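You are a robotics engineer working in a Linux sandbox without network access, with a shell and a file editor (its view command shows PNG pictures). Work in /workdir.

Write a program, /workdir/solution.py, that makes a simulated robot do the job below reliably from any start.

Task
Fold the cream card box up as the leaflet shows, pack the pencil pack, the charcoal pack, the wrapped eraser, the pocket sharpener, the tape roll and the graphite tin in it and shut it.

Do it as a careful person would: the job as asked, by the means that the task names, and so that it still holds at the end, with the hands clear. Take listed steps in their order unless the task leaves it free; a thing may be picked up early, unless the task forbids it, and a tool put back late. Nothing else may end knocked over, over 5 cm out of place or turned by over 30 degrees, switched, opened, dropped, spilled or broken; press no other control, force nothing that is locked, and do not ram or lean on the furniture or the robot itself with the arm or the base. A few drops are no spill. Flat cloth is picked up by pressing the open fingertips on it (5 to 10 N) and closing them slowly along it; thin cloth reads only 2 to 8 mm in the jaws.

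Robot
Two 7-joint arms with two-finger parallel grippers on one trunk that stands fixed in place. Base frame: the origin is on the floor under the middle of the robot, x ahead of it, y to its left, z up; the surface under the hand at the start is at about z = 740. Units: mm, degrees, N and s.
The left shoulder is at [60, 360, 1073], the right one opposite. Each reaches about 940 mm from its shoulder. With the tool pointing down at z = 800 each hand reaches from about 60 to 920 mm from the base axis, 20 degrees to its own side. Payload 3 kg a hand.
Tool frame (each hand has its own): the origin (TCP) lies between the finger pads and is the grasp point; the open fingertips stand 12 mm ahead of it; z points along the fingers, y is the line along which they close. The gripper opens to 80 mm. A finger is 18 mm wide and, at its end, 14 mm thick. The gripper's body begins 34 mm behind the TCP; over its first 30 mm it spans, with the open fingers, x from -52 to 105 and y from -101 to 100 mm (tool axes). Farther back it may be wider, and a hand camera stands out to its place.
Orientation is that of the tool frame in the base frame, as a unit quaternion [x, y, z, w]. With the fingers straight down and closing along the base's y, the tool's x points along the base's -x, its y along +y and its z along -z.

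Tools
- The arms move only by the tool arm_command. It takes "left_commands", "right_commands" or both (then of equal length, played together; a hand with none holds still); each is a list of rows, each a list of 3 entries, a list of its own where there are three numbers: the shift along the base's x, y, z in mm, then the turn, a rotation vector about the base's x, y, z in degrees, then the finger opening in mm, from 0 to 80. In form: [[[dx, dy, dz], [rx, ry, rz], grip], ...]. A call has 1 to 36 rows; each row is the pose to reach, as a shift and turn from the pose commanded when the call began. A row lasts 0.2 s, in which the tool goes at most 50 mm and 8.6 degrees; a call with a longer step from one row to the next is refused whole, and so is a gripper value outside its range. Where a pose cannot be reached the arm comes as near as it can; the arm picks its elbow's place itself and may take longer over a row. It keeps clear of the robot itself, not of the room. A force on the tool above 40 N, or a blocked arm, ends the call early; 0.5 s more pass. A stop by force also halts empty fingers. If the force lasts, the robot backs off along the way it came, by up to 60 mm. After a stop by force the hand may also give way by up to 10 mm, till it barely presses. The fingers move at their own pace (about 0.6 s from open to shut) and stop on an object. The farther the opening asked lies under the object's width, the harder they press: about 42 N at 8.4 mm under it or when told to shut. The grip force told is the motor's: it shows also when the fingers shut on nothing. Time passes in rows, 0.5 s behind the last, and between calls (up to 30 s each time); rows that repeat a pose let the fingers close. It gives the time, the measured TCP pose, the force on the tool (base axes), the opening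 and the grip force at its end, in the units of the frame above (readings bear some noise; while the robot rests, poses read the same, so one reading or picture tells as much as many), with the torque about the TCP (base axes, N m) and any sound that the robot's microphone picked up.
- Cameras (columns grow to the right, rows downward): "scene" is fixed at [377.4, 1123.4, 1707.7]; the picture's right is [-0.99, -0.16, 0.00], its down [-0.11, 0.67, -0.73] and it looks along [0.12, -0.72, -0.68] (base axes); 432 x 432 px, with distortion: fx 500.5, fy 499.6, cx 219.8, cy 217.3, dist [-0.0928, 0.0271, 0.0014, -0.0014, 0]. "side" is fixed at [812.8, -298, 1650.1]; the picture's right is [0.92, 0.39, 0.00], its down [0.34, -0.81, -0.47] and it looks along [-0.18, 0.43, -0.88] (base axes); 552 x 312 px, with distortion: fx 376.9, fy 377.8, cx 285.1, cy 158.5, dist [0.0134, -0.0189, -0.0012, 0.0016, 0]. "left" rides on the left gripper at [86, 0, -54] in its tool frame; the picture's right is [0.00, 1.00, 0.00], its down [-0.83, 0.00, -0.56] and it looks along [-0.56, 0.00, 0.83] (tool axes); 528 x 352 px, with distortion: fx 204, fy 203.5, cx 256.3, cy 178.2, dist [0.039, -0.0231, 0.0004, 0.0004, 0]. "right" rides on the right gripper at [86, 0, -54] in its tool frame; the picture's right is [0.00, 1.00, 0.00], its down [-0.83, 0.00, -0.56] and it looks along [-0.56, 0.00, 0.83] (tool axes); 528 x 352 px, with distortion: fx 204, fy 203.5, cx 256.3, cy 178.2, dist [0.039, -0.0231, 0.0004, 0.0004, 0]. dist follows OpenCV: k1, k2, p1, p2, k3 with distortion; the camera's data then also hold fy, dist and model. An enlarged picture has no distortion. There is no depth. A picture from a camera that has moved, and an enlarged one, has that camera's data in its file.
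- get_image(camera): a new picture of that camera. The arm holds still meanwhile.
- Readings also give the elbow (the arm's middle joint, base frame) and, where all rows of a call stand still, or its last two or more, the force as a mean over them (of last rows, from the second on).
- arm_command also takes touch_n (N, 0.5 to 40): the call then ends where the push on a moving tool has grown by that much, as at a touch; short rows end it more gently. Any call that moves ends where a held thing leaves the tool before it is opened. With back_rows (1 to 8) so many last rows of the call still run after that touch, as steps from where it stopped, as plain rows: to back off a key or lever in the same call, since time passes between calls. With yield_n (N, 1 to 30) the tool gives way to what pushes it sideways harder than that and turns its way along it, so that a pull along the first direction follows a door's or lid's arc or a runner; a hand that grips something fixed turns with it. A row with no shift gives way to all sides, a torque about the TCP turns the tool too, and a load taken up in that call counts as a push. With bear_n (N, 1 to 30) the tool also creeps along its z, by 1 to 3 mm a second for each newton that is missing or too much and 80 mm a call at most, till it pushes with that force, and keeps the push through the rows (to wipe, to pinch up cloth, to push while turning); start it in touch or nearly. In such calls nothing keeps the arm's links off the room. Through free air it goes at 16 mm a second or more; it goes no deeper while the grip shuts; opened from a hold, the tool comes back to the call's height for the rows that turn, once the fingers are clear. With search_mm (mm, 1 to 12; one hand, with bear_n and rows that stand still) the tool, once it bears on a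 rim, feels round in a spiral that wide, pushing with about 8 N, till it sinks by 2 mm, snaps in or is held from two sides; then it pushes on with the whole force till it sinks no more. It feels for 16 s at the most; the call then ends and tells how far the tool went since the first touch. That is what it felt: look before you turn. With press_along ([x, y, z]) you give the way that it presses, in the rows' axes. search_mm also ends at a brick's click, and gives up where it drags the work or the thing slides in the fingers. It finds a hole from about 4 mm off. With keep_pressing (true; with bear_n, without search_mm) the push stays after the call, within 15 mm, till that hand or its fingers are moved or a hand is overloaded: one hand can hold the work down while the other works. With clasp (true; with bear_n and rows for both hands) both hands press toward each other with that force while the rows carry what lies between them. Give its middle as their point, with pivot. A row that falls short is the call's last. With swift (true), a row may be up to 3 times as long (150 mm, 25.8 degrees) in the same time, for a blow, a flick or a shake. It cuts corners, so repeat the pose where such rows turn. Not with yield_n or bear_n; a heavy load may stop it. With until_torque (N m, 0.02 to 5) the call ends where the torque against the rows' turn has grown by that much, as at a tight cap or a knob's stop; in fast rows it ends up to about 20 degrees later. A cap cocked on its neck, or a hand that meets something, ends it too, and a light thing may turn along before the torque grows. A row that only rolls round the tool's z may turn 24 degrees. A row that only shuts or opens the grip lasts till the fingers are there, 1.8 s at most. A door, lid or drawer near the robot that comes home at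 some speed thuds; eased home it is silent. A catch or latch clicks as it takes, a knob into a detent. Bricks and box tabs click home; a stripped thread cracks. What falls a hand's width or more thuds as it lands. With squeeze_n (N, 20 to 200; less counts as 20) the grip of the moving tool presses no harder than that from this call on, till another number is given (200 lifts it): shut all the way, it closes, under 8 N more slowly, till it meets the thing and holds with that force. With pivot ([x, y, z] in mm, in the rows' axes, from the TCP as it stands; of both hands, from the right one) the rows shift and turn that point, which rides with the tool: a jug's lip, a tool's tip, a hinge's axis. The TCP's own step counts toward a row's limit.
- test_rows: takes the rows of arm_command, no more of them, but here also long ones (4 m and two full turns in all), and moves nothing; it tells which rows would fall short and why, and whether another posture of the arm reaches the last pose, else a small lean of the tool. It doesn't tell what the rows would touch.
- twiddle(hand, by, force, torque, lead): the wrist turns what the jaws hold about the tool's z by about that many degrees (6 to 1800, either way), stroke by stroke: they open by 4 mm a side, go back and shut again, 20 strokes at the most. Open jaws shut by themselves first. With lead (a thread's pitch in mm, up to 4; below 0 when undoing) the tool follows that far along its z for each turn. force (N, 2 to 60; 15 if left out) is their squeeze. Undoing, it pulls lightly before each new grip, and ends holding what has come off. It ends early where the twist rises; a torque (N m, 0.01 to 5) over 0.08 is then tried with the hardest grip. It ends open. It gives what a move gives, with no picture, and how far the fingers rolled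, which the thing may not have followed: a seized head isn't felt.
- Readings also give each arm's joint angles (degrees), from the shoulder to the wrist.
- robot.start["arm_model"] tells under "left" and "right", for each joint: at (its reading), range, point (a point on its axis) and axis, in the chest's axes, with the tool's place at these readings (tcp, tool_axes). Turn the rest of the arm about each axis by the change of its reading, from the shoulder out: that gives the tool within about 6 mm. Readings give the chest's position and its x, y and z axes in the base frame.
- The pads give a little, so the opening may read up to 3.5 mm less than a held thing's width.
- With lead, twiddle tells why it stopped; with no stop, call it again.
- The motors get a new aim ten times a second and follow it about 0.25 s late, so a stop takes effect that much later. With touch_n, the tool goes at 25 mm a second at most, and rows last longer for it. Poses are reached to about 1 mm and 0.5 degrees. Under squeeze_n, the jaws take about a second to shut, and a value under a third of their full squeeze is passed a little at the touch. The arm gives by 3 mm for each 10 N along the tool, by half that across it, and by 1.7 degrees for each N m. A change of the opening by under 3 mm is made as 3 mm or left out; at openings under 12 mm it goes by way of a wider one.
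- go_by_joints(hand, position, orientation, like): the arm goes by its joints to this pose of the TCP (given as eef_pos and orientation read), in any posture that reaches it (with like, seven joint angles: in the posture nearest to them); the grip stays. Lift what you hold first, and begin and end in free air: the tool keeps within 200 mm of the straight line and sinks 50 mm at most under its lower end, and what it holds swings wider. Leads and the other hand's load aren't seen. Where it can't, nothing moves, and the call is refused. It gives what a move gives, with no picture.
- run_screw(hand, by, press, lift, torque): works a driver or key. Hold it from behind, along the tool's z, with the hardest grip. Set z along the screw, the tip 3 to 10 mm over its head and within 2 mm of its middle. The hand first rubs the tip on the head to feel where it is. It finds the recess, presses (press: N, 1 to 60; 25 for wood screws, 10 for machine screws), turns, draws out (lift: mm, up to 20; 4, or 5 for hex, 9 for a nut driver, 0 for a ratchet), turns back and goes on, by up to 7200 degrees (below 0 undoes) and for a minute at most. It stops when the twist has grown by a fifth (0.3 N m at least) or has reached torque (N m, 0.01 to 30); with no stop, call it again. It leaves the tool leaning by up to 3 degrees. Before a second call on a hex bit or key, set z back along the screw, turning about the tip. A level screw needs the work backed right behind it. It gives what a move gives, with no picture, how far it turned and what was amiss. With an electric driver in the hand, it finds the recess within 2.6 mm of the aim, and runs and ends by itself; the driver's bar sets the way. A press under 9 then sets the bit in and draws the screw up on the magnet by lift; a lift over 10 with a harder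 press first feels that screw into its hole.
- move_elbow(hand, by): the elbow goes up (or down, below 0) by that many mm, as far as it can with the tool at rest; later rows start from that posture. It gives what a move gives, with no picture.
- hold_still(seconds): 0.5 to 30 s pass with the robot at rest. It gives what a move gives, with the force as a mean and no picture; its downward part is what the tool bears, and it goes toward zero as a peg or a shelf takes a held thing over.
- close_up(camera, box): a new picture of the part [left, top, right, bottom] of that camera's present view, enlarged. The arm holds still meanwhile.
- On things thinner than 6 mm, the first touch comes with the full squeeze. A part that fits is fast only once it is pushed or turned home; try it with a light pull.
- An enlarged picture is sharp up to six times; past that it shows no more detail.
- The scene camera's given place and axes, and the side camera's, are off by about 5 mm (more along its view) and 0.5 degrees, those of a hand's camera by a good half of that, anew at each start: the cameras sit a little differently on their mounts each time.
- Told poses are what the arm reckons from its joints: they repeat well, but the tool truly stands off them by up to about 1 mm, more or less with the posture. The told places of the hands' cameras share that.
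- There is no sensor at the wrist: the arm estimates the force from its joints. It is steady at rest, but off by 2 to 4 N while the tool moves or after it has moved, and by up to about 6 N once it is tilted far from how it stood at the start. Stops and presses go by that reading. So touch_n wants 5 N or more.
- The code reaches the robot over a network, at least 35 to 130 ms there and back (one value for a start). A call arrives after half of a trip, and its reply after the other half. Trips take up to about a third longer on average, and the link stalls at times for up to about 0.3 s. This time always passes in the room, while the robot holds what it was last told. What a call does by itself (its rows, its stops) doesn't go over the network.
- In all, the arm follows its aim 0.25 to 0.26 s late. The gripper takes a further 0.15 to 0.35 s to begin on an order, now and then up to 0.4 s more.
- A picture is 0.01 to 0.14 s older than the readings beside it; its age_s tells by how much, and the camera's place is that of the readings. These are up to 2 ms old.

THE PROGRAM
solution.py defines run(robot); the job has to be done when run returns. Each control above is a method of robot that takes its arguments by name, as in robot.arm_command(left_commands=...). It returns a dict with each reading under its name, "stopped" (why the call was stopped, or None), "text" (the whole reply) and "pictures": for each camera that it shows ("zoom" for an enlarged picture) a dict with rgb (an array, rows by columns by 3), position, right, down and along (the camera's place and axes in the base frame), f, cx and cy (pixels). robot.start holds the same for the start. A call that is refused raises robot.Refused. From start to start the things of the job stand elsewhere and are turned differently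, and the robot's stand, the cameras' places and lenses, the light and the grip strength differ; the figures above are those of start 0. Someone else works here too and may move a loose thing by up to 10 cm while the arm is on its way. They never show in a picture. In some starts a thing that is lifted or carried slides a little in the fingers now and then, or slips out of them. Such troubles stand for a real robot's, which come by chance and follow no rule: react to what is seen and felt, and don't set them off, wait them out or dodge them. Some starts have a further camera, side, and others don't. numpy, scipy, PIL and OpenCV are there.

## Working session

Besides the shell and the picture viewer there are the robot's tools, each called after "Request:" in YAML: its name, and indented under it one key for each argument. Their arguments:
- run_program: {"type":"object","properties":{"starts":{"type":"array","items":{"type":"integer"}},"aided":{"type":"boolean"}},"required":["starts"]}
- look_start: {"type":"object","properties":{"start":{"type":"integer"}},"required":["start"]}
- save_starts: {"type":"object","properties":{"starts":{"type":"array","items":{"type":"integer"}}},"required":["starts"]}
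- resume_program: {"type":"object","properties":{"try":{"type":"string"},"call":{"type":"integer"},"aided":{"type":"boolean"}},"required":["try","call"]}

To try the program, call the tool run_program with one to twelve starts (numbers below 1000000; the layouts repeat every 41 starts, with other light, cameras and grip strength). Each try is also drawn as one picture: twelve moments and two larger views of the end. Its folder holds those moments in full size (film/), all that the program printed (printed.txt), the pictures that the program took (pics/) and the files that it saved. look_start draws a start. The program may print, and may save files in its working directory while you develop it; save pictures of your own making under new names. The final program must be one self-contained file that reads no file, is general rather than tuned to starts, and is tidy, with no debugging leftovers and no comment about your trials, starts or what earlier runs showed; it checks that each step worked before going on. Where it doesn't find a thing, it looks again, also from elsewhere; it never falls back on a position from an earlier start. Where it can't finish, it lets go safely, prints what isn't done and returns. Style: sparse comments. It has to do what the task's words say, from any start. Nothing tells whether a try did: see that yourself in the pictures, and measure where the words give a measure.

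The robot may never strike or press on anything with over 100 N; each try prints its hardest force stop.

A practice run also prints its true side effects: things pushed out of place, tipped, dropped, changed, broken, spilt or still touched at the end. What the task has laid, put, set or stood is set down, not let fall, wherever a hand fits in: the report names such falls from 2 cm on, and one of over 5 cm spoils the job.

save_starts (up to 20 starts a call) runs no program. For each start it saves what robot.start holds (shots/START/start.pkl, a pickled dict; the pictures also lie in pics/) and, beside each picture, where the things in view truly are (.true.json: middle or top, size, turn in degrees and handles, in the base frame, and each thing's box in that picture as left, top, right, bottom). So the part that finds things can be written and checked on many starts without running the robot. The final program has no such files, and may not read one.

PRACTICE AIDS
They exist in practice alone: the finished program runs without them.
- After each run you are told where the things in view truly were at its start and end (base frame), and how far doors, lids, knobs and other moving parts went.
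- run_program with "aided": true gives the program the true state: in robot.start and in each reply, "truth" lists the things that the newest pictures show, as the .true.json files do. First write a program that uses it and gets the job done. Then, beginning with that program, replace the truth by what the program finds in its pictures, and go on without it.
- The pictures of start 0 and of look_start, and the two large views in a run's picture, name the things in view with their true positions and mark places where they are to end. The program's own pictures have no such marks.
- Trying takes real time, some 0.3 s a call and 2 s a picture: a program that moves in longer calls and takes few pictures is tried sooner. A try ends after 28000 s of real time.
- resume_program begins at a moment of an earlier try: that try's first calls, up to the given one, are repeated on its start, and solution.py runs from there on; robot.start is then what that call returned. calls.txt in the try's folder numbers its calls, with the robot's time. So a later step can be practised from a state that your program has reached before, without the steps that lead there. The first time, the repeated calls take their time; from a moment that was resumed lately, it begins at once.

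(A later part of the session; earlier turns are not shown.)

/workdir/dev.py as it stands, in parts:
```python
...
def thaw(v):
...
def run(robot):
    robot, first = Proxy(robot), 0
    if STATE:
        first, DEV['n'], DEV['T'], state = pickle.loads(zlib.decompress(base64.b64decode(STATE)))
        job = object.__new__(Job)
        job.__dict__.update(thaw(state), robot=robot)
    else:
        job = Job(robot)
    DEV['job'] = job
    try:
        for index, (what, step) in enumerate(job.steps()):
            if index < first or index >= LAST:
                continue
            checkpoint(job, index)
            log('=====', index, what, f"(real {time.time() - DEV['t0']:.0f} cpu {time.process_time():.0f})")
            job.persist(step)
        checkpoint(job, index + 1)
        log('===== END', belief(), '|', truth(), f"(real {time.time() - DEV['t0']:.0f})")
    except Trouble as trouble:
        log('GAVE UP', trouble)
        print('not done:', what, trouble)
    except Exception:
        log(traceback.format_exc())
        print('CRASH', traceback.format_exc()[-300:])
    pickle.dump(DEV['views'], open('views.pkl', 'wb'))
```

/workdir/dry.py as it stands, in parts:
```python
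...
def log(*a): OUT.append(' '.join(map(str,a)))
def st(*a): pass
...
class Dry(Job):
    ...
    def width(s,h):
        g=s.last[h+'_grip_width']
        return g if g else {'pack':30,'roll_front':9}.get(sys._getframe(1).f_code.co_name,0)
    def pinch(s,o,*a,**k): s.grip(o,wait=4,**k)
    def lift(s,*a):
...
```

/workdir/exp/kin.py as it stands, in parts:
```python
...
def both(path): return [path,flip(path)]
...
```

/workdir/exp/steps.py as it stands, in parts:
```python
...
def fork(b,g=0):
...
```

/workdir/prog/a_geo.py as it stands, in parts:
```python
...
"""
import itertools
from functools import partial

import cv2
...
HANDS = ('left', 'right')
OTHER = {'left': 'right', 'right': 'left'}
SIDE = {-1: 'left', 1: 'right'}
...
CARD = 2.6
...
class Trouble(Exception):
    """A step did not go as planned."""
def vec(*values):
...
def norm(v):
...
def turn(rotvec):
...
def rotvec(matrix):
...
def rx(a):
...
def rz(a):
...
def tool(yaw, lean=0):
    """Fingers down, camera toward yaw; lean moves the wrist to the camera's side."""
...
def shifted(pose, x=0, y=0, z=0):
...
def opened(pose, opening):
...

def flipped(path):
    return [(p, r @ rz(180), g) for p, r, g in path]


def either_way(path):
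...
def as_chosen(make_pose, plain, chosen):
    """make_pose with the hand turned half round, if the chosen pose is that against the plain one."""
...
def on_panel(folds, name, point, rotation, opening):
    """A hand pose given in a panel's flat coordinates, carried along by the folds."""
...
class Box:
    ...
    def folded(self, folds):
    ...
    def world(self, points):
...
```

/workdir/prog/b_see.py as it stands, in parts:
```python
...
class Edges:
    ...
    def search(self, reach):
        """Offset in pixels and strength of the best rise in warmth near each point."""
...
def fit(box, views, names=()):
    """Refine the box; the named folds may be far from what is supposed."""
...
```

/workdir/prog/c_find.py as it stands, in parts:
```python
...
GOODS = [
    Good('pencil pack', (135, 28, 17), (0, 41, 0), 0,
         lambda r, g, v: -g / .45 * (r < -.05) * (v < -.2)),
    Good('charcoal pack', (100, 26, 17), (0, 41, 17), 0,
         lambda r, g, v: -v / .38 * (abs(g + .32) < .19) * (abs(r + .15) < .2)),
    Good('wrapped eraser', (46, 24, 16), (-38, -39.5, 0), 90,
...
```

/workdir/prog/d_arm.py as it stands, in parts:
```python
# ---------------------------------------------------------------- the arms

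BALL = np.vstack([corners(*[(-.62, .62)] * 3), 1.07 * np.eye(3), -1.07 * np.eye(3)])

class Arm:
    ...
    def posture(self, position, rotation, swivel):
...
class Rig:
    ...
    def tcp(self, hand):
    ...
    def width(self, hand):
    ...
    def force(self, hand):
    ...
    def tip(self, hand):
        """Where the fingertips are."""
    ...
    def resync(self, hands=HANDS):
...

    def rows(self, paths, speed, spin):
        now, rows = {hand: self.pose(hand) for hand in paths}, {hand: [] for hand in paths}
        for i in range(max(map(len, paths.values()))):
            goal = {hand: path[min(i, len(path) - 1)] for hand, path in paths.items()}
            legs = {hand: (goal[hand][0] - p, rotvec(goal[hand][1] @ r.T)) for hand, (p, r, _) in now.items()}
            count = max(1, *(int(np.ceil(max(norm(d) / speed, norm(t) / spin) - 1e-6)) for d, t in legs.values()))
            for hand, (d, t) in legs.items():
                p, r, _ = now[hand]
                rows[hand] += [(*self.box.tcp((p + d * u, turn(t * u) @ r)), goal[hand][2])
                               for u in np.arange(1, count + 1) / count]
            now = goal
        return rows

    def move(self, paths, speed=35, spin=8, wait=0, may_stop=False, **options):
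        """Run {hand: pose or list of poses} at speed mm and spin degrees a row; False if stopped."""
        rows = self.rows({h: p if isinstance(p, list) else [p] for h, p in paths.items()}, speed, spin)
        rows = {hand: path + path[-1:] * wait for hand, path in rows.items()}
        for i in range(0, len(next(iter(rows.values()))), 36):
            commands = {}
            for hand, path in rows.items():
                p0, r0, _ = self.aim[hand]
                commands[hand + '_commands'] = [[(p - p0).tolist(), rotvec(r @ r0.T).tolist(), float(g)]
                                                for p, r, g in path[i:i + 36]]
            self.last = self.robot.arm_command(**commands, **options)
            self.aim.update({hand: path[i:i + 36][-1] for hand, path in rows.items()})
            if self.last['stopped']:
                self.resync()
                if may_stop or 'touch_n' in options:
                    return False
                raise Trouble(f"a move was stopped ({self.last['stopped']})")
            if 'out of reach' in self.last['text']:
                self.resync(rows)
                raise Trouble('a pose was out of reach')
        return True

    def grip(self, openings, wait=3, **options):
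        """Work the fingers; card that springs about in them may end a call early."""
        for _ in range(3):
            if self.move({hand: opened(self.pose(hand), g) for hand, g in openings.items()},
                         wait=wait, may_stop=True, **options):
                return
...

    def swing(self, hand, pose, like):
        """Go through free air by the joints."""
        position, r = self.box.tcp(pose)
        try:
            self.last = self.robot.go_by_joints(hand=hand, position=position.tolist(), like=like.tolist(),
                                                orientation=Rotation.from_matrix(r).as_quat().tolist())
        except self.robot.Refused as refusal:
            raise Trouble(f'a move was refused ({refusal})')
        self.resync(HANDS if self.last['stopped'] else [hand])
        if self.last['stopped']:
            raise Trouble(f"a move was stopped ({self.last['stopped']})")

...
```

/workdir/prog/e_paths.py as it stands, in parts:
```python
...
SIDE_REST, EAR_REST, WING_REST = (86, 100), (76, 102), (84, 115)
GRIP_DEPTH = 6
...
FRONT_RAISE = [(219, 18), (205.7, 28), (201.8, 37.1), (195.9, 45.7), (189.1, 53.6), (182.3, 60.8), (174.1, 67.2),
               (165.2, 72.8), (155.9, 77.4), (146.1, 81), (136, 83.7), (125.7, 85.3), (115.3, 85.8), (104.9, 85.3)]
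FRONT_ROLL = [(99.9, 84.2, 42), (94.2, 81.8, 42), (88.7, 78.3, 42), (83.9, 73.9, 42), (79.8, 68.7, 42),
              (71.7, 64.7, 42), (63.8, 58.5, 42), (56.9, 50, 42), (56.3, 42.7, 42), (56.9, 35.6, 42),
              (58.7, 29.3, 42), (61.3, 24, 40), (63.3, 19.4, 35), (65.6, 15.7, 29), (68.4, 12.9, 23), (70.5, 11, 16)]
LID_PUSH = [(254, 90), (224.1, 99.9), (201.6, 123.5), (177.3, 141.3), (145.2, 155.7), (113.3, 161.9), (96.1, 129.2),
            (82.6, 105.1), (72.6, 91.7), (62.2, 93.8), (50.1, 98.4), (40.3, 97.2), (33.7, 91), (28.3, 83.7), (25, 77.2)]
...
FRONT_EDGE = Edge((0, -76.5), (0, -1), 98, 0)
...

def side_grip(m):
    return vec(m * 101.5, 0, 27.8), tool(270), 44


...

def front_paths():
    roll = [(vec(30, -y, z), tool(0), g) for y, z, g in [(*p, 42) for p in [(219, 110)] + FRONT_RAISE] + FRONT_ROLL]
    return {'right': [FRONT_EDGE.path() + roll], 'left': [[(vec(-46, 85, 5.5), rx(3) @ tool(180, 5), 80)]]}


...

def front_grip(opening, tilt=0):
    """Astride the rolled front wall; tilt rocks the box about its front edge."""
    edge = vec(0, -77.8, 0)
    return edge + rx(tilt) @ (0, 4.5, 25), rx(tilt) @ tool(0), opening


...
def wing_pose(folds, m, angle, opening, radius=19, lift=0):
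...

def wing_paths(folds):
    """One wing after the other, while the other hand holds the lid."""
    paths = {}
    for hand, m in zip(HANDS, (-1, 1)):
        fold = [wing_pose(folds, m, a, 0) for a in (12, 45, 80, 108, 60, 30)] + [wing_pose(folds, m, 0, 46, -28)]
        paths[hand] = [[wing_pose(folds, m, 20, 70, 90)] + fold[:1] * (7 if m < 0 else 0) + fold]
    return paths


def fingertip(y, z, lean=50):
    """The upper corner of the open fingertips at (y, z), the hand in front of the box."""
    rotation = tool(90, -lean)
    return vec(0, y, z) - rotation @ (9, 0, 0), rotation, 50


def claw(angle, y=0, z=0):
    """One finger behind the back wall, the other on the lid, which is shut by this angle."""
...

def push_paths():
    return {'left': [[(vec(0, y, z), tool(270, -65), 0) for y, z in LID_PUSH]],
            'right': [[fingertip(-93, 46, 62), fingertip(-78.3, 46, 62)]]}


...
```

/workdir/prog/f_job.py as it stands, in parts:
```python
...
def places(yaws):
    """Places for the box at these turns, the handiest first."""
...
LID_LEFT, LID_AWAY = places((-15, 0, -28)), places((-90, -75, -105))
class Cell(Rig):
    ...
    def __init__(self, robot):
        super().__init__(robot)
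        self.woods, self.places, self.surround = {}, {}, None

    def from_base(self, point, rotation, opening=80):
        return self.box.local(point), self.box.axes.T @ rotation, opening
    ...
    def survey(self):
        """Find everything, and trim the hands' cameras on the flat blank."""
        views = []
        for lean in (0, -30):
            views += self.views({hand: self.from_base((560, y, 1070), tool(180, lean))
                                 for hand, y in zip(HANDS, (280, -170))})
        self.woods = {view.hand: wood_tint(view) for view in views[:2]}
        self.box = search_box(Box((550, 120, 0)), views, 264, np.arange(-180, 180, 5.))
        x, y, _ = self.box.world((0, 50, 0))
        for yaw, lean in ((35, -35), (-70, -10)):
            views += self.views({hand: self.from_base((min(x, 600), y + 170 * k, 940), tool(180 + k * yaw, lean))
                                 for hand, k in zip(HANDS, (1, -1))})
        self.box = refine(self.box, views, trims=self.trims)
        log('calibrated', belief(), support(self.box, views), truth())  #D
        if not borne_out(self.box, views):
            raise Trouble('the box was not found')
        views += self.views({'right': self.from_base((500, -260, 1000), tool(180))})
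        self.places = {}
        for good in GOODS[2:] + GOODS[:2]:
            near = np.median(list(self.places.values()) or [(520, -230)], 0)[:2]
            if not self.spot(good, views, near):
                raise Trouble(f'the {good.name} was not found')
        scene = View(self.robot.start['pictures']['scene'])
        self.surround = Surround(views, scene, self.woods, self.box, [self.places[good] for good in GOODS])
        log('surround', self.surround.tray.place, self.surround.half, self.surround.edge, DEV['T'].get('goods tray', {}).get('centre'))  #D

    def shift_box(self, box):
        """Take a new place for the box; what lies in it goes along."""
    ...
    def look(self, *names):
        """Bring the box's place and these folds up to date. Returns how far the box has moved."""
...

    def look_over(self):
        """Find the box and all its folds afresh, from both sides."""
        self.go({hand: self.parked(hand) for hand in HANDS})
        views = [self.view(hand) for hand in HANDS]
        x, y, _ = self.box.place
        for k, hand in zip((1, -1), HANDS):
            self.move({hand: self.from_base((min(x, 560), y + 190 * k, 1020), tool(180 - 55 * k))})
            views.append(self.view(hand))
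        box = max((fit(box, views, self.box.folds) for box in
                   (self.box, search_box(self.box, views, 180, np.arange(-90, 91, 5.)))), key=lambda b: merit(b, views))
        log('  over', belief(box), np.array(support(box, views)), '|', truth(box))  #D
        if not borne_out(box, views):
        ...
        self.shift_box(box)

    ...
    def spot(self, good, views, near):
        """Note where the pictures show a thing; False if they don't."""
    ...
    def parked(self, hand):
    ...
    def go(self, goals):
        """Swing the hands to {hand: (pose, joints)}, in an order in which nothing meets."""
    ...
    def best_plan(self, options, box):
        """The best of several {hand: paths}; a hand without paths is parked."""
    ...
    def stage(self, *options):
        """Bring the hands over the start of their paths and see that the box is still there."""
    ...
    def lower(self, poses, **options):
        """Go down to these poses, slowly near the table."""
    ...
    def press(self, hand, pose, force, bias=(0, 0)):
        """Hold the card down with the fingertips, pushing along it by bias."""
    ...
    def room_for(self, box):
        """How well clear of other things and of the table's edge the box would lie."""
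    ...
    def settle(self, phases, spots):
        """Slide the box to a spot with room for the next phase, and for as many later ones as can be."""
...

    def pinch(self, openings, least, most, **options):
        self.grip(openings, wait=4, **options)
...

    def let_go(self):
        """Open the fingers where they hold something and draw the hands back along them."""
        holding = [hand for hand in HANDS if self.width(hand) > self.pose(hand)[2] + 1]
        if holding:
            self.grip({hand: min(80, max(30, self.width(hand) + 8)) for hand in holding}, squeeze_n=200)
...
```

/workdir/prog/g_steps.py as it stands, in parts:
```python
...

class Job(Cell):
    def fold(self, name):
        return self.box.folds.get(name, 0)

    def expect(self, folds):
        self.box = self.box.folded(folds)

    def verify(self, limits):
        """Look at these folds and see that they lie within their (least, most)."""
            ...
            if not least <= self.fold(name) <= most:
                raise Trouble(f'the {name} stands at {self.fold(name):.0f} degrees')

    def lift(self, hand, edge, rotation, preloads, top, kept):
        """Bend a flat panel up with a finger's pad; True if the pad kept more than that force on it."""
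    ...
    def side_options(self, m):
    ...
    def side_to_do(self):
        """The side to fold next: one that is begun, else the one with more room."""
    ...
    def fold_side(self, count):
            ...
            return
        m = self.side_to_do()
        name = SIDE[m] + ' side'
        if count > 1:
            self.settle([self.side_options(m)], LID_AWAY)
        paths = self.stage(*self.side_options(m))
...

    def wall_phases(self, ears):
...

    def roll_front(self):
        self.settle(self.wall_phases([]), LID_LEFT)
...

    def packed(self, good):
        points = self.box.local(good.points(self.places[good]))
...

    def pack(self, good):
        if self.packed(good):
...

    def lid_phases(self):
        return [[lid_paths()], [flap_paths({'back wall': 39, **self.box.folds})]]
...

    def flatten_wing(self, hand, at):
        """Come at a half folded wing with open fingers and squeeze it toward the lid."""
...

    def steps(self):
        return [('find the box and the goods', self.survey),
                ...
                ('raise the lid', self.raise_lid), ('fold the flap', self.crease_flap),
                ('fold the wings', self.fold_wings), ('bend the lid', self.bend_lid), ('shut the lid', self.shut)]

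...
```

```bash
cd /workdir && python3 - <<'E'
def sub(p,a,b,new):
    s=open(p).read(); i=s.index(a); j=s.index(b,i) if b else len(s); open(p,'w').write(s[:i]+new+s[j:])
def rep(p,a,b):
    s=open(p).read(); assert a in s,(p,a); open(p,'w').write(s.replace(a,b))
rep('prog/a_geo.py','import itertools\n','import itertools\nimport re\n')
rep('prog/a_geo.py','def flipped(path):','''def between(a, b, u):
    return a[0] + u * (b[0] - a[0]), turn(u * rotvec(b[1] @ a[1].T)) @ a[1], b[2]


def flipped(path):''')
sub('prog/d_arm.py','    def rows(self, paths','    def swing(self','''    def rows(self, paths, speed, spin):
        now, rows = {hand: self.pose(hand) for hand in paths}, {hand: [] for hand in paths}
        for i in range(max(map(len, paths.values()))):
            goal = {hand: path[min(i, len(path) - 1)] for hand, path in paths.items()}
            need = max(max(norm(goal[hand][0] - p) / speed, norm(rotvec(goal[hand][1] @ r.T)) / spin)
                       for hand, (p, r, _) in now.items())
            count = max(1, int(np.ceil(need - 1e-6)))
            for hand in paths:
                rows[hand] += [between(now[hand], goal[hand], (k + 1) / count) for k in range(count)]
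            now = goal
        return rows

    def move(self, paths, speed=35, spin=8, wait=0, may_stop=False, **options):
        """Run {hand: pose or list of poses} at speed mm and spin degrees a row; False if stopped."""
        rows = self.rows({h: p if isinstance(p, list) else [p] for h, p in paths.items()}, speed, spin)
        rows = {hand: path + path[-1:] * wait for hand, path in rows.items()}
        for i in range(0, len(next(iter(rows.values()))), 36):
            commands = {}
            for hand, path in rows.items():
                p0, r0, _ = self.aim[hand]
                aims = [(*self.box.tcp(pose), pose[2]) for pose in path[i:i + 36]]
                commands[hand + '_commands'] = [[(p - p0).tolist(), rotvec(r @ r0.T).tolist(), float(g)] for p, r, g in aims]
                self.aim[hand] = aims[-1]
            self.command(self.robot.arm_command, **commands, **options)
            stop = self.last['stopped']
            if stop:
                held = {hand: self.pose(hand) for hand in HANDS}
                self.resync()
                if may_stop or 'touch_n' in options:
                    return False
                if 'left the tool' not in stop:
                    raise Trouble(f'a move was stopped ({stop})')
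                # Card that springs about in the fingers ends a call, too.
                done = i + int(re.search(r'row (\\d+)|$', stop)[1] or 1)
                rest = {hand: path[done:] or path[-1:] for hand, path in rows.items()}
                return self.move({**held, **rest}, speed, spin, may_stop=done >= len(rows[hand]), **options)
            if 'out of reach' in self.last['text']:
                self.resync(rows)
                raise Trouble('a pose was out of reach')
        return True

    def command(self, tool_call, **arguments):
        try:
            self.last = tool_call(**arguments)
        except self.robot.Refused as refusal:
            self.resync()
            raise Trouble(f'a move was refused ({refusal})')

    def grip(self, openings, wait=3, **options):
        self.move({hand: opened(self.pose(hand), g) for hand, g in openings.items()}, wait=wait, **options)

''')
sub('prog/d_arm.py','        try:\n            self.last = self.robot.go_by_joints','        self.resync(HANDS if','''        self.command(self.robot.go_by_joints, hand=hand, position=position.tolist(), like=like.tolist(),
                     orientation=Rotation.from_matrix(r).as_quat().tolist())
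''')
# paths
p='prog/e_paths.py'
rep(p,"(58.7, 29.3, 42), (61.3, 24, 40), (63.3, 19.4, 35), (65.6, 15.7, 29), (68.4, 12.9, 23), (70.5, 11, 16)]",
"(58.7, 29.3, 42), (61, 23, 40), (62.5, 17, 35), (64, 12, 31), (65, 9, 28)]\nFRONT_AGAIN = [(165, 110), (165, 25), (113, 30), (112, 50), (100, 52), (80, 52), (64, 50)]")
rep(p,"def side_grip(m):",'''def shoves():
    """Ways to push the flat blank by an edge, in line with its middle: (shift, paths)."""
    for edge, yaw in (((-148.5, 50), 0), ((148.5, 50), 180), ((0, -178), 90), ((0, 305.5), 270)):
        ahead = rz(yaw)[:, 0]
        for distance in (50, 90, 130):
            path = [(vec(*edge, -1.2) + (d - 9) * ahead, tool(yaw), 80) for d in (-12, distance)]
            yield distance * ahead, either_way(path)


def side_grip(m):''')
sub(p,'def front_paths():','def front_grip(','''def front_track(points):
    return [(vec(30, -y, z), tool(0), opening[0] if opening else 42) for y, z, *opening in points]


def front_paths():
    return {'right': [FRONT_EDGE.path() + front_track([(219, 110)] + FRONT_RAISE + FRONT_ROLL)],
            'left': [[(vec(-46, 85, 5.5), rx(3) @ tool(180, 5), 80)]]}


def carry(grasp, end):
    """Low over the table and the tray, higher near the box's walls."""
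    path = [between(grasp, end, u) for u in np.linspace(0, 1, 11)]
    return [shifted(pose, z=GRIP_DEPTH - pose[0][2] + (58 if (abs(pose[0][:2]) < (200, 175)).all() else 35))
            for pose in path]


def carry_paths(grasp, good):
    """From over a thing to its spot in the box, the least turn first."""
    end = good.spot + (0, 0, CARD + GRIP_DEPTH), tool(good.grip), 0
    paths = [[shifted(a, z=30), a] + carry(a, b) + [b] for a in [grasp] + flipped([grasp]) for b in [end] + flipped([end])]
    return {'right': sorted(paths, key=lambda path: -np.trace(path[0][1].T @ path[-1][1]))}


''')
sub(p,'def wing_paths(folds):','def fingertip(','''def wing_paths(folds):
    """One wing after the other, while the other hand holds the lid."""
    angles = {-1: (12, 12, 12, 12, 12, 12, 45, 80, 108, 60), 1: (12, 45, 80, 108, 80, 44)}
    return {SIDE[m]: [[wing_pose(folds, m, 20, 70, 90)] + [wing_pose(folds, m, a, 0) for a in angles[m]]] for m in SIDE}


def fork_paths(folds, m):
    angle = min(folds[SIDE[-m] + ' wing'], 95)
    return {SIDE[m]: [[wing_pose(folds, m, 20, 70, 90), wing_pose(folds, m, 0, 46, 40, 4), wing_pose(folds, m, 0, 46, -28, 4)]],
            SIDE[-m]: [[wing_pose(folds, -m, angle, 50, 80), wing_pose(folds, -m, angle, 50)]]}


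''')
sub(p,'def push_paths():','\n\n# ------','''STOPPER = [fingertip(-93, 46, 62), fingertip(-78.3, 46, 62)]


def push_paths(folds):
    """The shut fingers come from under the lid, however low it hangs."""
    _, y, z = on_panel(folds, 'lid', vec(0, 258, -32), np.eye(3), 0)[0]
    track = [(y + 8, max(z, 50))] + [point for point in LID_PUSH if point[0] < y - 10]
    return {'left': [[(vec(0, y, z), tool(270, -65), 0) for y, z in track]], 'right': [STOPPER]}


def tuck_paths():
    return {'left': either_way([claw(50, 150), claw(50, 70), claw(50), claw(67), claw(67), claw(90)]),
            'right': [STOPPER + STOPPER[1:] + [fingertip(-90, 93), fingertip(-56, 84), fingertip(-57, 66)]]}
''')
rep(p,"LID_PUSH = [(254, 90), (224.1, 99.9)","LID_PUSH = [(224.1, 99.9)")
# cell
p='prog/f_job.py'
rep(p,"""        self.woods, self.places, self.surround = {}, {}, None
""","""        self.woods, self.places, self.surround = {}, {}, None
        self.unsure, self.load, self.surveys = {}, None, 0
""")
rep(p,"""        views = []
        for lean in (0, -30):
            views += self.views({hand: self.from_base((560, y, 1070), tool(180, lean))""","""        views, aside = [], vec(*((0, 0), (70, -70), (-80, 80), (-60, -70))[self.surveys % 4], 0)
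        self.surveys += 1
        for lean in (0, -30):
            views += self.views({hand: self.from_base(aside + (560, y, 1070), tool(180, lean))""")
rep(p,"self.from_base((500, -260, 1000), tool(180))","self.from_base(aside + (500, -260, 1000), tool(180))")
sub(p,'    def look_over(self):','        box = max((fit','''    def lookout(self, hand, point, yaw):
        """Pictures from this point and from the other hand's park."""
        pose = self.from_base(point, tool(yaw))
        joints = self.arms[hand].posture(*self.box.tcp(pose), 15)
        self.go({OTHER[hand]: self.parked(OTHER[hand]), hand: self.parked(hand) if joints is None else (pose, joints)})
        return [self.view(hand) for hand in HANDS]

    def look_over(self):
        """Find the box and its unsure folds afresh, from both sides."""
        x, y, _ = self.box.world((0, 30, 0))
        views = [view for hand, k in zip(HANDS, (1, -1))
                 for view in self.lookout(hand, (min(x, 600) - 40, y + 80 * k, 1050), 180 - 55 * k)]
''')
rep(p,"fit(box, views, self.box.folds) for box in","fit(box, views, self.unsure) for box in")
rep(p,"    def pinch(self, openings",'''    def shove(self, phase):
        """Push the flat blank to where the arms have room for the first fold."""
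        def merit(shift, paths):
            there = self.box.at((*self.box.world(shift)[:2], self.box.place[2]))
            on_table = self.box.world([pose[0] for pose in paths[0]])[:, 0].min() - self.surround.edge - 20
            least = min(on_table, self.room_for(there) + 5, 12)
            for options in ([{hand: paths} for hand in HANDS], phase):
                least = min(least, self.best_plan(options, self.box if options is not phase else there)[0]) if least > 0 else least
            return least - norm(shift) / 50

        shift, paths = max(shoves(), key=lambda shove: merit(*shove))
        log('  nudge', shift, f'{merit(shift, paths):.0f}')  #D
        (hand, (start, end)), = self.stage(*[{hand: paths} for hand in HANDS]).items()
        self.lower({hand: start})
        self.move({hand: end}, speed=8, wait=1)
        st('shoved')  #D
        self.move({hand: shifted(end, *-shift / norm(shift) * 10 + (0, 0, 10))}, speed=8)
        self.shift_box(self.box.at((*self.box.world(shift)[:2], self.box.place[2])))
        self.rise()
        self.look()

    def pinch(self, openings''')
rep(p,"""        holding = [hand for hand in HANDS if self.width(hand) > self.pose(hand)[2] + 1]
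""","""        if self.load:
            pose, self.load = self.pose('right'), None
            self.move({'right': shifted(pose, z=GRIP_DEPTH - pose[0][2])}, speed=5, touch_n=7)
        holding = [hand for hand in HANDS if self.width(hand) > self.pose(hand)[2] + 1]
""")
# steps
p='prog/g_steps.py'
rep(p,"""        self.box = self.box.folded(folds)
""","""        self.box = self.box.folded(folds)
        self.unsure.update(folds)
""")
rep(p,"""                raise Trouble(f'the {name} stands at {self.fold(name):.0f} degrees')
""","""                raise Trouble(f'the {name} stands at {self.fold(name):.0f} degrees')
        self.unsure = {}
""")
rep(p,"""        m = self.side_to_do()
        name = SIDE[m] + ' side'
        if count > 1:
""","""        any_side = self.side_options(-1) + self.side_options(1)
        for _ in range(3):
            if not self.box.folds and self.best_plan(any_side, self.box)[0] < 3:
                self.shove(any_side)
        m = self.side_to_do()
        name = SIDE[m] + ' side'
        if count > 1:
""")
sub(p,'    def roll_front(self):','    def packed(self, good):','''    def curl_front(self):
        """Raise the front wall and roll the inner wall over the ears, ending astride of both."""
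        self.settle(self.wall_phases([]), LID_LEFT)
        paths = self.stage(front_paths())
        self.press('left', paths['left'][0], 28, (0, -6))
        if self.fold('front wall') < 16:
            self.expect({'front wall': 22, 'wall top': 4, 'inner wall': 2})
            self.lift('right', FRONT_EDGE, FRONT_EDGE.rotation, (12, 12, 13, 14), 60, 2.5)
        if self.fold('wall top') > 35:
            rise, roll = front_track(FRONT_AGAIN), front_track(FRONT_ROLL[7:])
        else:
            rise, roll = front_track([(219, 110)] + FRONT_RAISE), front_track(FRONT_ROLL)
        self.move({'right': rise[0]}, speed=25)
        self.lower({'right': rise[1]}, wait=0)
        self.expect({'front wall': 52, 'wall top': 56, 'inner wall': 40})
        self.move({'right': rise[2:]}, speed=8)
        self.move({'right': roll}, speed=5, wait=3)
        st('rolled')  #D
        self.move({'left': shifted(self.pose('left'), z=4)}, speed=3)

    def snap_front(self):
        """Pinch the walls together, easing the hand up so that the tabs slide over the base."""
        for _ in range(4):
            for z in (9, 12, 15, 18, 21):
                self.move({'right': front_track([(72.5, z, 0)])}, speed=3, wait=3, may_stop=True)
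                st(f'z{z}')  #D
                if 6 < self.width('right') <= 11:
                    return
            self.move({'right': front_track([(66, 15, 27), (65, 9, 28)])}, speed=3, wait=4)
        raise Trouble('the inner wall did not go home')

    def roll_front(self):
        if self.fold('front wall') < 80:
            self.curl_front()
            self.snap_front()
            self.expect({'front wall': 90, 'wall top': 80, 'inner wall': 100})
            self.move({'left': shifted(self.pose('left'), z=12)}, speed=4)
            self.move({'left': shifted(self.pose('left'), 0, 100, 100)})
        else:
            self.lower({'right': self.stage({'right': either_way([front_grip(30)])})['right'][0]})
            self.pinch({'right': 0}, 6, 14)
        astride, clicks = (self.tip('right'), self.pose('right')[1], 0), 0
        self.move({'right': astride}, wait=6, squeeze_n=20)
        for depth in range(3, 24, 3):
            self.move({'right': shifted(astride, z=-depth)}, speed=2, wait=3)
            st(f'd{depth}')  #D
            clicks += self.last['text'].count('click')
            if clicks > 1 or self.force('right')[2] > 30:
                break
        self.move({'right': shifted(astride, z=-3)}, speed=3, wait=1)
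        self.grip({'right': 30}, squeeze_n=200)
        self.rise()
        self.verify({'front wall': (84, 96)})
        self.clicks += clicks
        if self.clicks < 2:
            self.clicks += 1
            raise Trouble('the tabs did not click')

    def find(self, good):
        """Look for a thing where it was last seen, then all over the table."""
        near = self.places[good][:2]
        lookouts = [(*near, 960), (*self.box.place[:2], 980), (520, -60, 1070), (480, -380, 1070), (700, -200, 1040)]
        for x, y, z in lookouts:
            if self.spot(good, self.lookout('right', (min(x + 20, 700), np.clip(y, -400, 200), z), 180), near):
                return
        raise Trouble(f'the {good.name} was not found')

''')
sub(p,'    def pack(self, good):','    def lid_phases(self):','''    def take(self, good, planned):
        """Grip a thing after a last look from close above it; False if it isn't there or isn't held."""
        for height in (28, 0):
            if not self.spot(good, [self.view('right')], self.places[good][:2]):
                return False
            grasp = self.grasp(good)
            grasp = min([grasp] + flipped([grasp]), key=lambda pose: norm(pose[1] - planned[1]).sum())
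            if norm(grasp[0][:2] - planned[0][:2]) > 25 or norm(rotvec(grasp[1] @ planned[1].T)) > 25:
                return False
            self.move({'right': shifted(grasp, z=28)}, speed=25, wait=2 if height else 0)
        self.move({'right': grasp}, speed=5, wait=1, touch_n=7)
        if self.tip('right')[2] > grasp[0][2] + 4:
            return False
        self.grip({'right': 0}, wait=6, squeeze_n=20)
        st('gripped')  #D
        return self.width('right') > 12

    def put(self, good, end):
        """Carry the held thing to its spot and lower it till it rests; False if it has slipped out."""
        self.load, path = good, carry(self.pose('right'), end)
        for inward in (0, .3, .6):
            held = self.move({'right': path}, speed=28, wait=1, may_stop=True)
            st('over')  #D
            if self.width('right') < 12:
                break
            if not held:
                raise Trouble(f'the {good.name} met something on the way')
            self.move({'right': shifted(path[-1], z=CARD + GRIP_DEPTH - 1.5 - path[-1][0][2])}, speed=5, wait=1, touch_n=7)
            st('down')  #D
            if self.tip('right')[2] < CARD + GRIP_DEPTH + 25:
                break
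            path = carry(self.pose('right'), shifted(end, *-(inward + .3) * end[0][:2]))[::10]
        else:
            raise Trouble(f'the {good.name} found no place in the box')
        self.load = None
        self.places[good] = vec(*self.box.world(self.tip('right') - (0, 0, GRIP_DEPTH)), self.box.place[2])
        return self.width('right') > 12

    def pack(self, good):
        for _ in range(5):
            if self.packed(good):
                return
            self.settle([[carry_paths(self.grasp(other), other)] for other in GOODS[GOODS.index(good):]], LID_LEFT)
            _, planned, *_, end = self.stage(carry_paths(self.grasp(good), good))['right']
            laid = self.take(good, planned) and self.put(good, end)
            self.grip({'right': min(80, self.width('right') + 8)}, squeeze_n=200)
            self.rise()
            place = self.places[good]
            seen = self.spot(good, [self.view('right')], place[:2])
            if laid and seen and norm(self.places[good][:2] - place[:2]) < 30:
                self.places[good] = place
            elif laid or not seen:
                self.find(good)
            log('  laid', laid, 'seen', seen)  #D
        if not self.packed(good):
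            raise Trouble(f'the {good.name} is not in the box')

''')
sub(p,'    def flatten_wing(self','    def steps(self):','''    def raise_wings(self):
        """Pinch both wings and fold one after the other past upright."""
        angles = {hand: max(12, self.fold(f'{hand} wing')) for hand in ('right', 'left')}
        if min(angles.values()) > 48:
            return
        self.settle([[wing_paths(self.box.folds)]], LID_AWAY)
        self.stage(wing_paths(self.box.folds))
        at = {hand: partial(wing_pose, self.box.folds, m) for m, hand in SIDE.items()}
        self.move({hand: [at[hand](a, 70, 90), at[hand](a, 70)] for hand, a in angles.items()}, speed=15)
        self.pinch({hand: 0 for hand in HANDS}, .5, 8)
        for hand, angle in angles.items():
            if angle <= 48:
                self.move({OTHER[hand]: at[OTHER[hand]](min(angles[OTHER[hand]], 44), 0)}, spin=8.5)
                self.move({hand: [at[hand](a, 0) for a in np.linspace(angle, 108, 13)[1:]]}, spin=8.5, wait=8)
                st('wing')  #D
                self.move({hand: [at[hand](a, 0) for a in range(100, 59, -8)]}, spin=8.5)
                self.expect({f'{hand} wing': 60})
                angles[hand] = 60
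        self.move({hand: at[hand](a, 0) for hand, a in angles.items()}, spin=8.5, wait=1)
        self.grip({hand: 46 for hand in HANDS})
        self.move({hand: [at[hand](a, 46, 70), at[hand](20, 70, 90)] for hand, a in angles.items()}, speed=15, wait=1)
        self.verify({f'{hand} wing': (48, 115) for hand in HANDS})

    def flatten_wing(self, m):
        """Squeeze a raised wing toward the lid, while the other hand holds the lid by the other wing."""
        worker, holder, name = SIDE[m], SIDE[-m], SIDE[m] + ' wing'
        if self.fold(name) >= WING_REST[0]:
            return
        self.settle([[fork_paths(self.box.folds, m)]], LID_AWAY)
        self.stage(fork_paths(self.box.folds, m))
        (fork,), (hold,) = fork_paths(self.box.folds, m).values()
        at = partial(wing_pose, self.box.folds, m, 0)
        self.move({worker: fork[:2], holder: hold}, speed=15)
        self.pinch({holder: 0}, .5, 8)
        st('hold')  #D
        self.move({worker: at(46, -12, 4)}, speed=5, wait=1)
        st('d12')  #D
        self.move({worker: at(26, -12, 11)}, speed=3, wait=3)
        self.move({worker: at(26, -28, 11)}, speed=4, wait=1)
        st('d28')  #D
        self.move({worker: [at(15, -28, 11)] * 3 + [at(15, -28, 4.5)]}, speed=3, wait=8)
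        st('flat')  #D
        self.expect({name: 95})
        self.grip({worker: 30})
        self.move({worker: [at(30, -15, 10), at(30, 45, 10)]}, speed=8)
        self.grip({holder: 50})
        self.move({worker: fork[0], holder: hold[0]}, speed=15, wait=1)
        self.verify({name: WING_REST})

    def bend_lid(self):
        """Push the lid over once, so that its crease keeps enough of a bend for the fingers to span it."""
        if self.fold('lid') > 24 and self.fold('back wall') + self.fold('lid') > 72:
            return
        for m in SIDE:
            self.flatten_wing(m)
        self.settle([[push_paths(self.box.folds)], [tuck_paths()]], LID_LEFT)
        push = self.stage(push_paths(self.box.folds))['left']
        self.lower({'left': push[0], 'right': STOPPER[0]}, speed=14)
        self.move({'left': push[1], 'right': STOPPER[1]}, speed=8, wait=1)
        self.expect({'back wall': 58, 'lid': 34})
        self.move({'left': push[2:-6]}, speed=10)
        over = self.move({'left': push[-6:]}, speed=4, wait=8, touch_n=22)
        st('pushed')  #D
        self.move({'left': [shifted(self.pose('left'), 0, y, z) for y, z in ((30, 12), (80, 40), (130, 50))]}, speed=12)
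        self.move({'right': STOPPER[0]}, speed=12)
        self.rise()
        if not over:
            self.box = self.box.folded({f'{hand} wing': 80 for hand in HANDS})
            raise Trouble('a wing met the side')
        self.verify({'back wall': (40, 80), 'lid': (24, 60)})

    def shut(self):
        if self.fold('lid') > 84 and self.fold('back wall') > 80:
            return
        self.bend_lid()
        self.settle([[tuck_paths()]], LID_LEFT)
        at = as_chosen(claw, claw(50), self.stage(tuck_paths())['left'][0])
        self.lower({'left': at(50, 150), 'right': STOPPER[0]}, speed=14)
        self.move({'left': at(50, 110), 'right': STOPPER[1]}, speed=10)
        self.expect({'back wall': 58, 'lid': 40, 'flap': 58})
        self.move({'left': at(50)}, speed=7, wait=1)
        st('c50')  #D
        self.move({'left': [at(a, -1) for a in (56, 62, 67)]}, speed=4, spin=3, wait=2)
        st('c67')  #D
        self.move({'right': [fingertip(-108, 46, 62), fingertip(-105, 90), fingertip(-90, 93)]}, speed=12)
        self.move({'right': [fingertip(*p) for p in ((-83, 92), (-74, 88), (-65, 85), (-56, 84))]}, speed=2.5, wait=2)
        st('tucked')  #D
        self.move({'left': [at(73, -1), at(79, -1)], 'right': [fingertip(-57, 75), fingertip(-57, 66)]},
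                  speed=2.5, spin=1.5, wait=2)
        st('d79')  #D
        self.move({'right': fingertip(-90, 70)}, speed=5)
        self.move({'left': [at(85, -1), at(92, -1)]}, speed=3, spin=2, wait=4)
        st('c92')  #D
        self.expect({'back wall': 88, 'lid': 92, 'flap': 88})
        self.move({'left': [at(90, 10, 10), at(90, 90, 100)], 'right': [fingertip(-110, 75), fingertip(-150, 110)]},
                  speed=15, wait=10)
        self.verify({'back wall': (80, 96), 'lid': (84, 102)})

''')
rep(p,"""                ('fold the wings', self.fold_wings), ('bend the lid', self.bend_lid), ('shut the lid', self.shut)]""",
"""                ('raise the wings', self.raise_wings),
                *[(f'fold the {SIDE[m]} wing', partial(self.flatten_wing, m)) for m in SIDE],
                ('bend the lid', self.bend_lid), ('shut the lid', self.shut)]""")
rep(p,"class Job(Cell):\n","class Job(Cell):\n    clicks = 0\n\n")
rep('dry.py',"{'pack':30,'roll_front':9}","{'pack':30,'take':30,'put':30,'snap_front':9}")
rep('dev.py',"""        job.__dict__.update(thaw(state), robot=robot)""","""        job.__dict__.update(dict(unsure={}, load=None, surveys=0), **thaw(state), robot=robot)
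        job.surround.wall = getattr(job.surround, 'wall', -530)""")
E
OMP_NUM_THREADS=1 timeout 560 python3 dry.py -v 24 | cut -c1-150 | grep -vE "^  go|routes" | awk '/^==/{printf "\n%s |",$0;next}{printf "%s;",$0}' | sed -E 's/ +/ /g; s/\[[^]]*\] \[[^]]*\]//g' | cut -c1-200
```

```text
24 edge 377 t 0 cpu 1 !!1:the arms have no room ;
== 1 fold side 1 0 | stage -5 ;!! TROUBLE the arms have no room;Traceback (most recent call last):
  File "<stdin>", line 117, in <module>
  File "<stdin>", line 2, in sub
ValueError: substring not found
```

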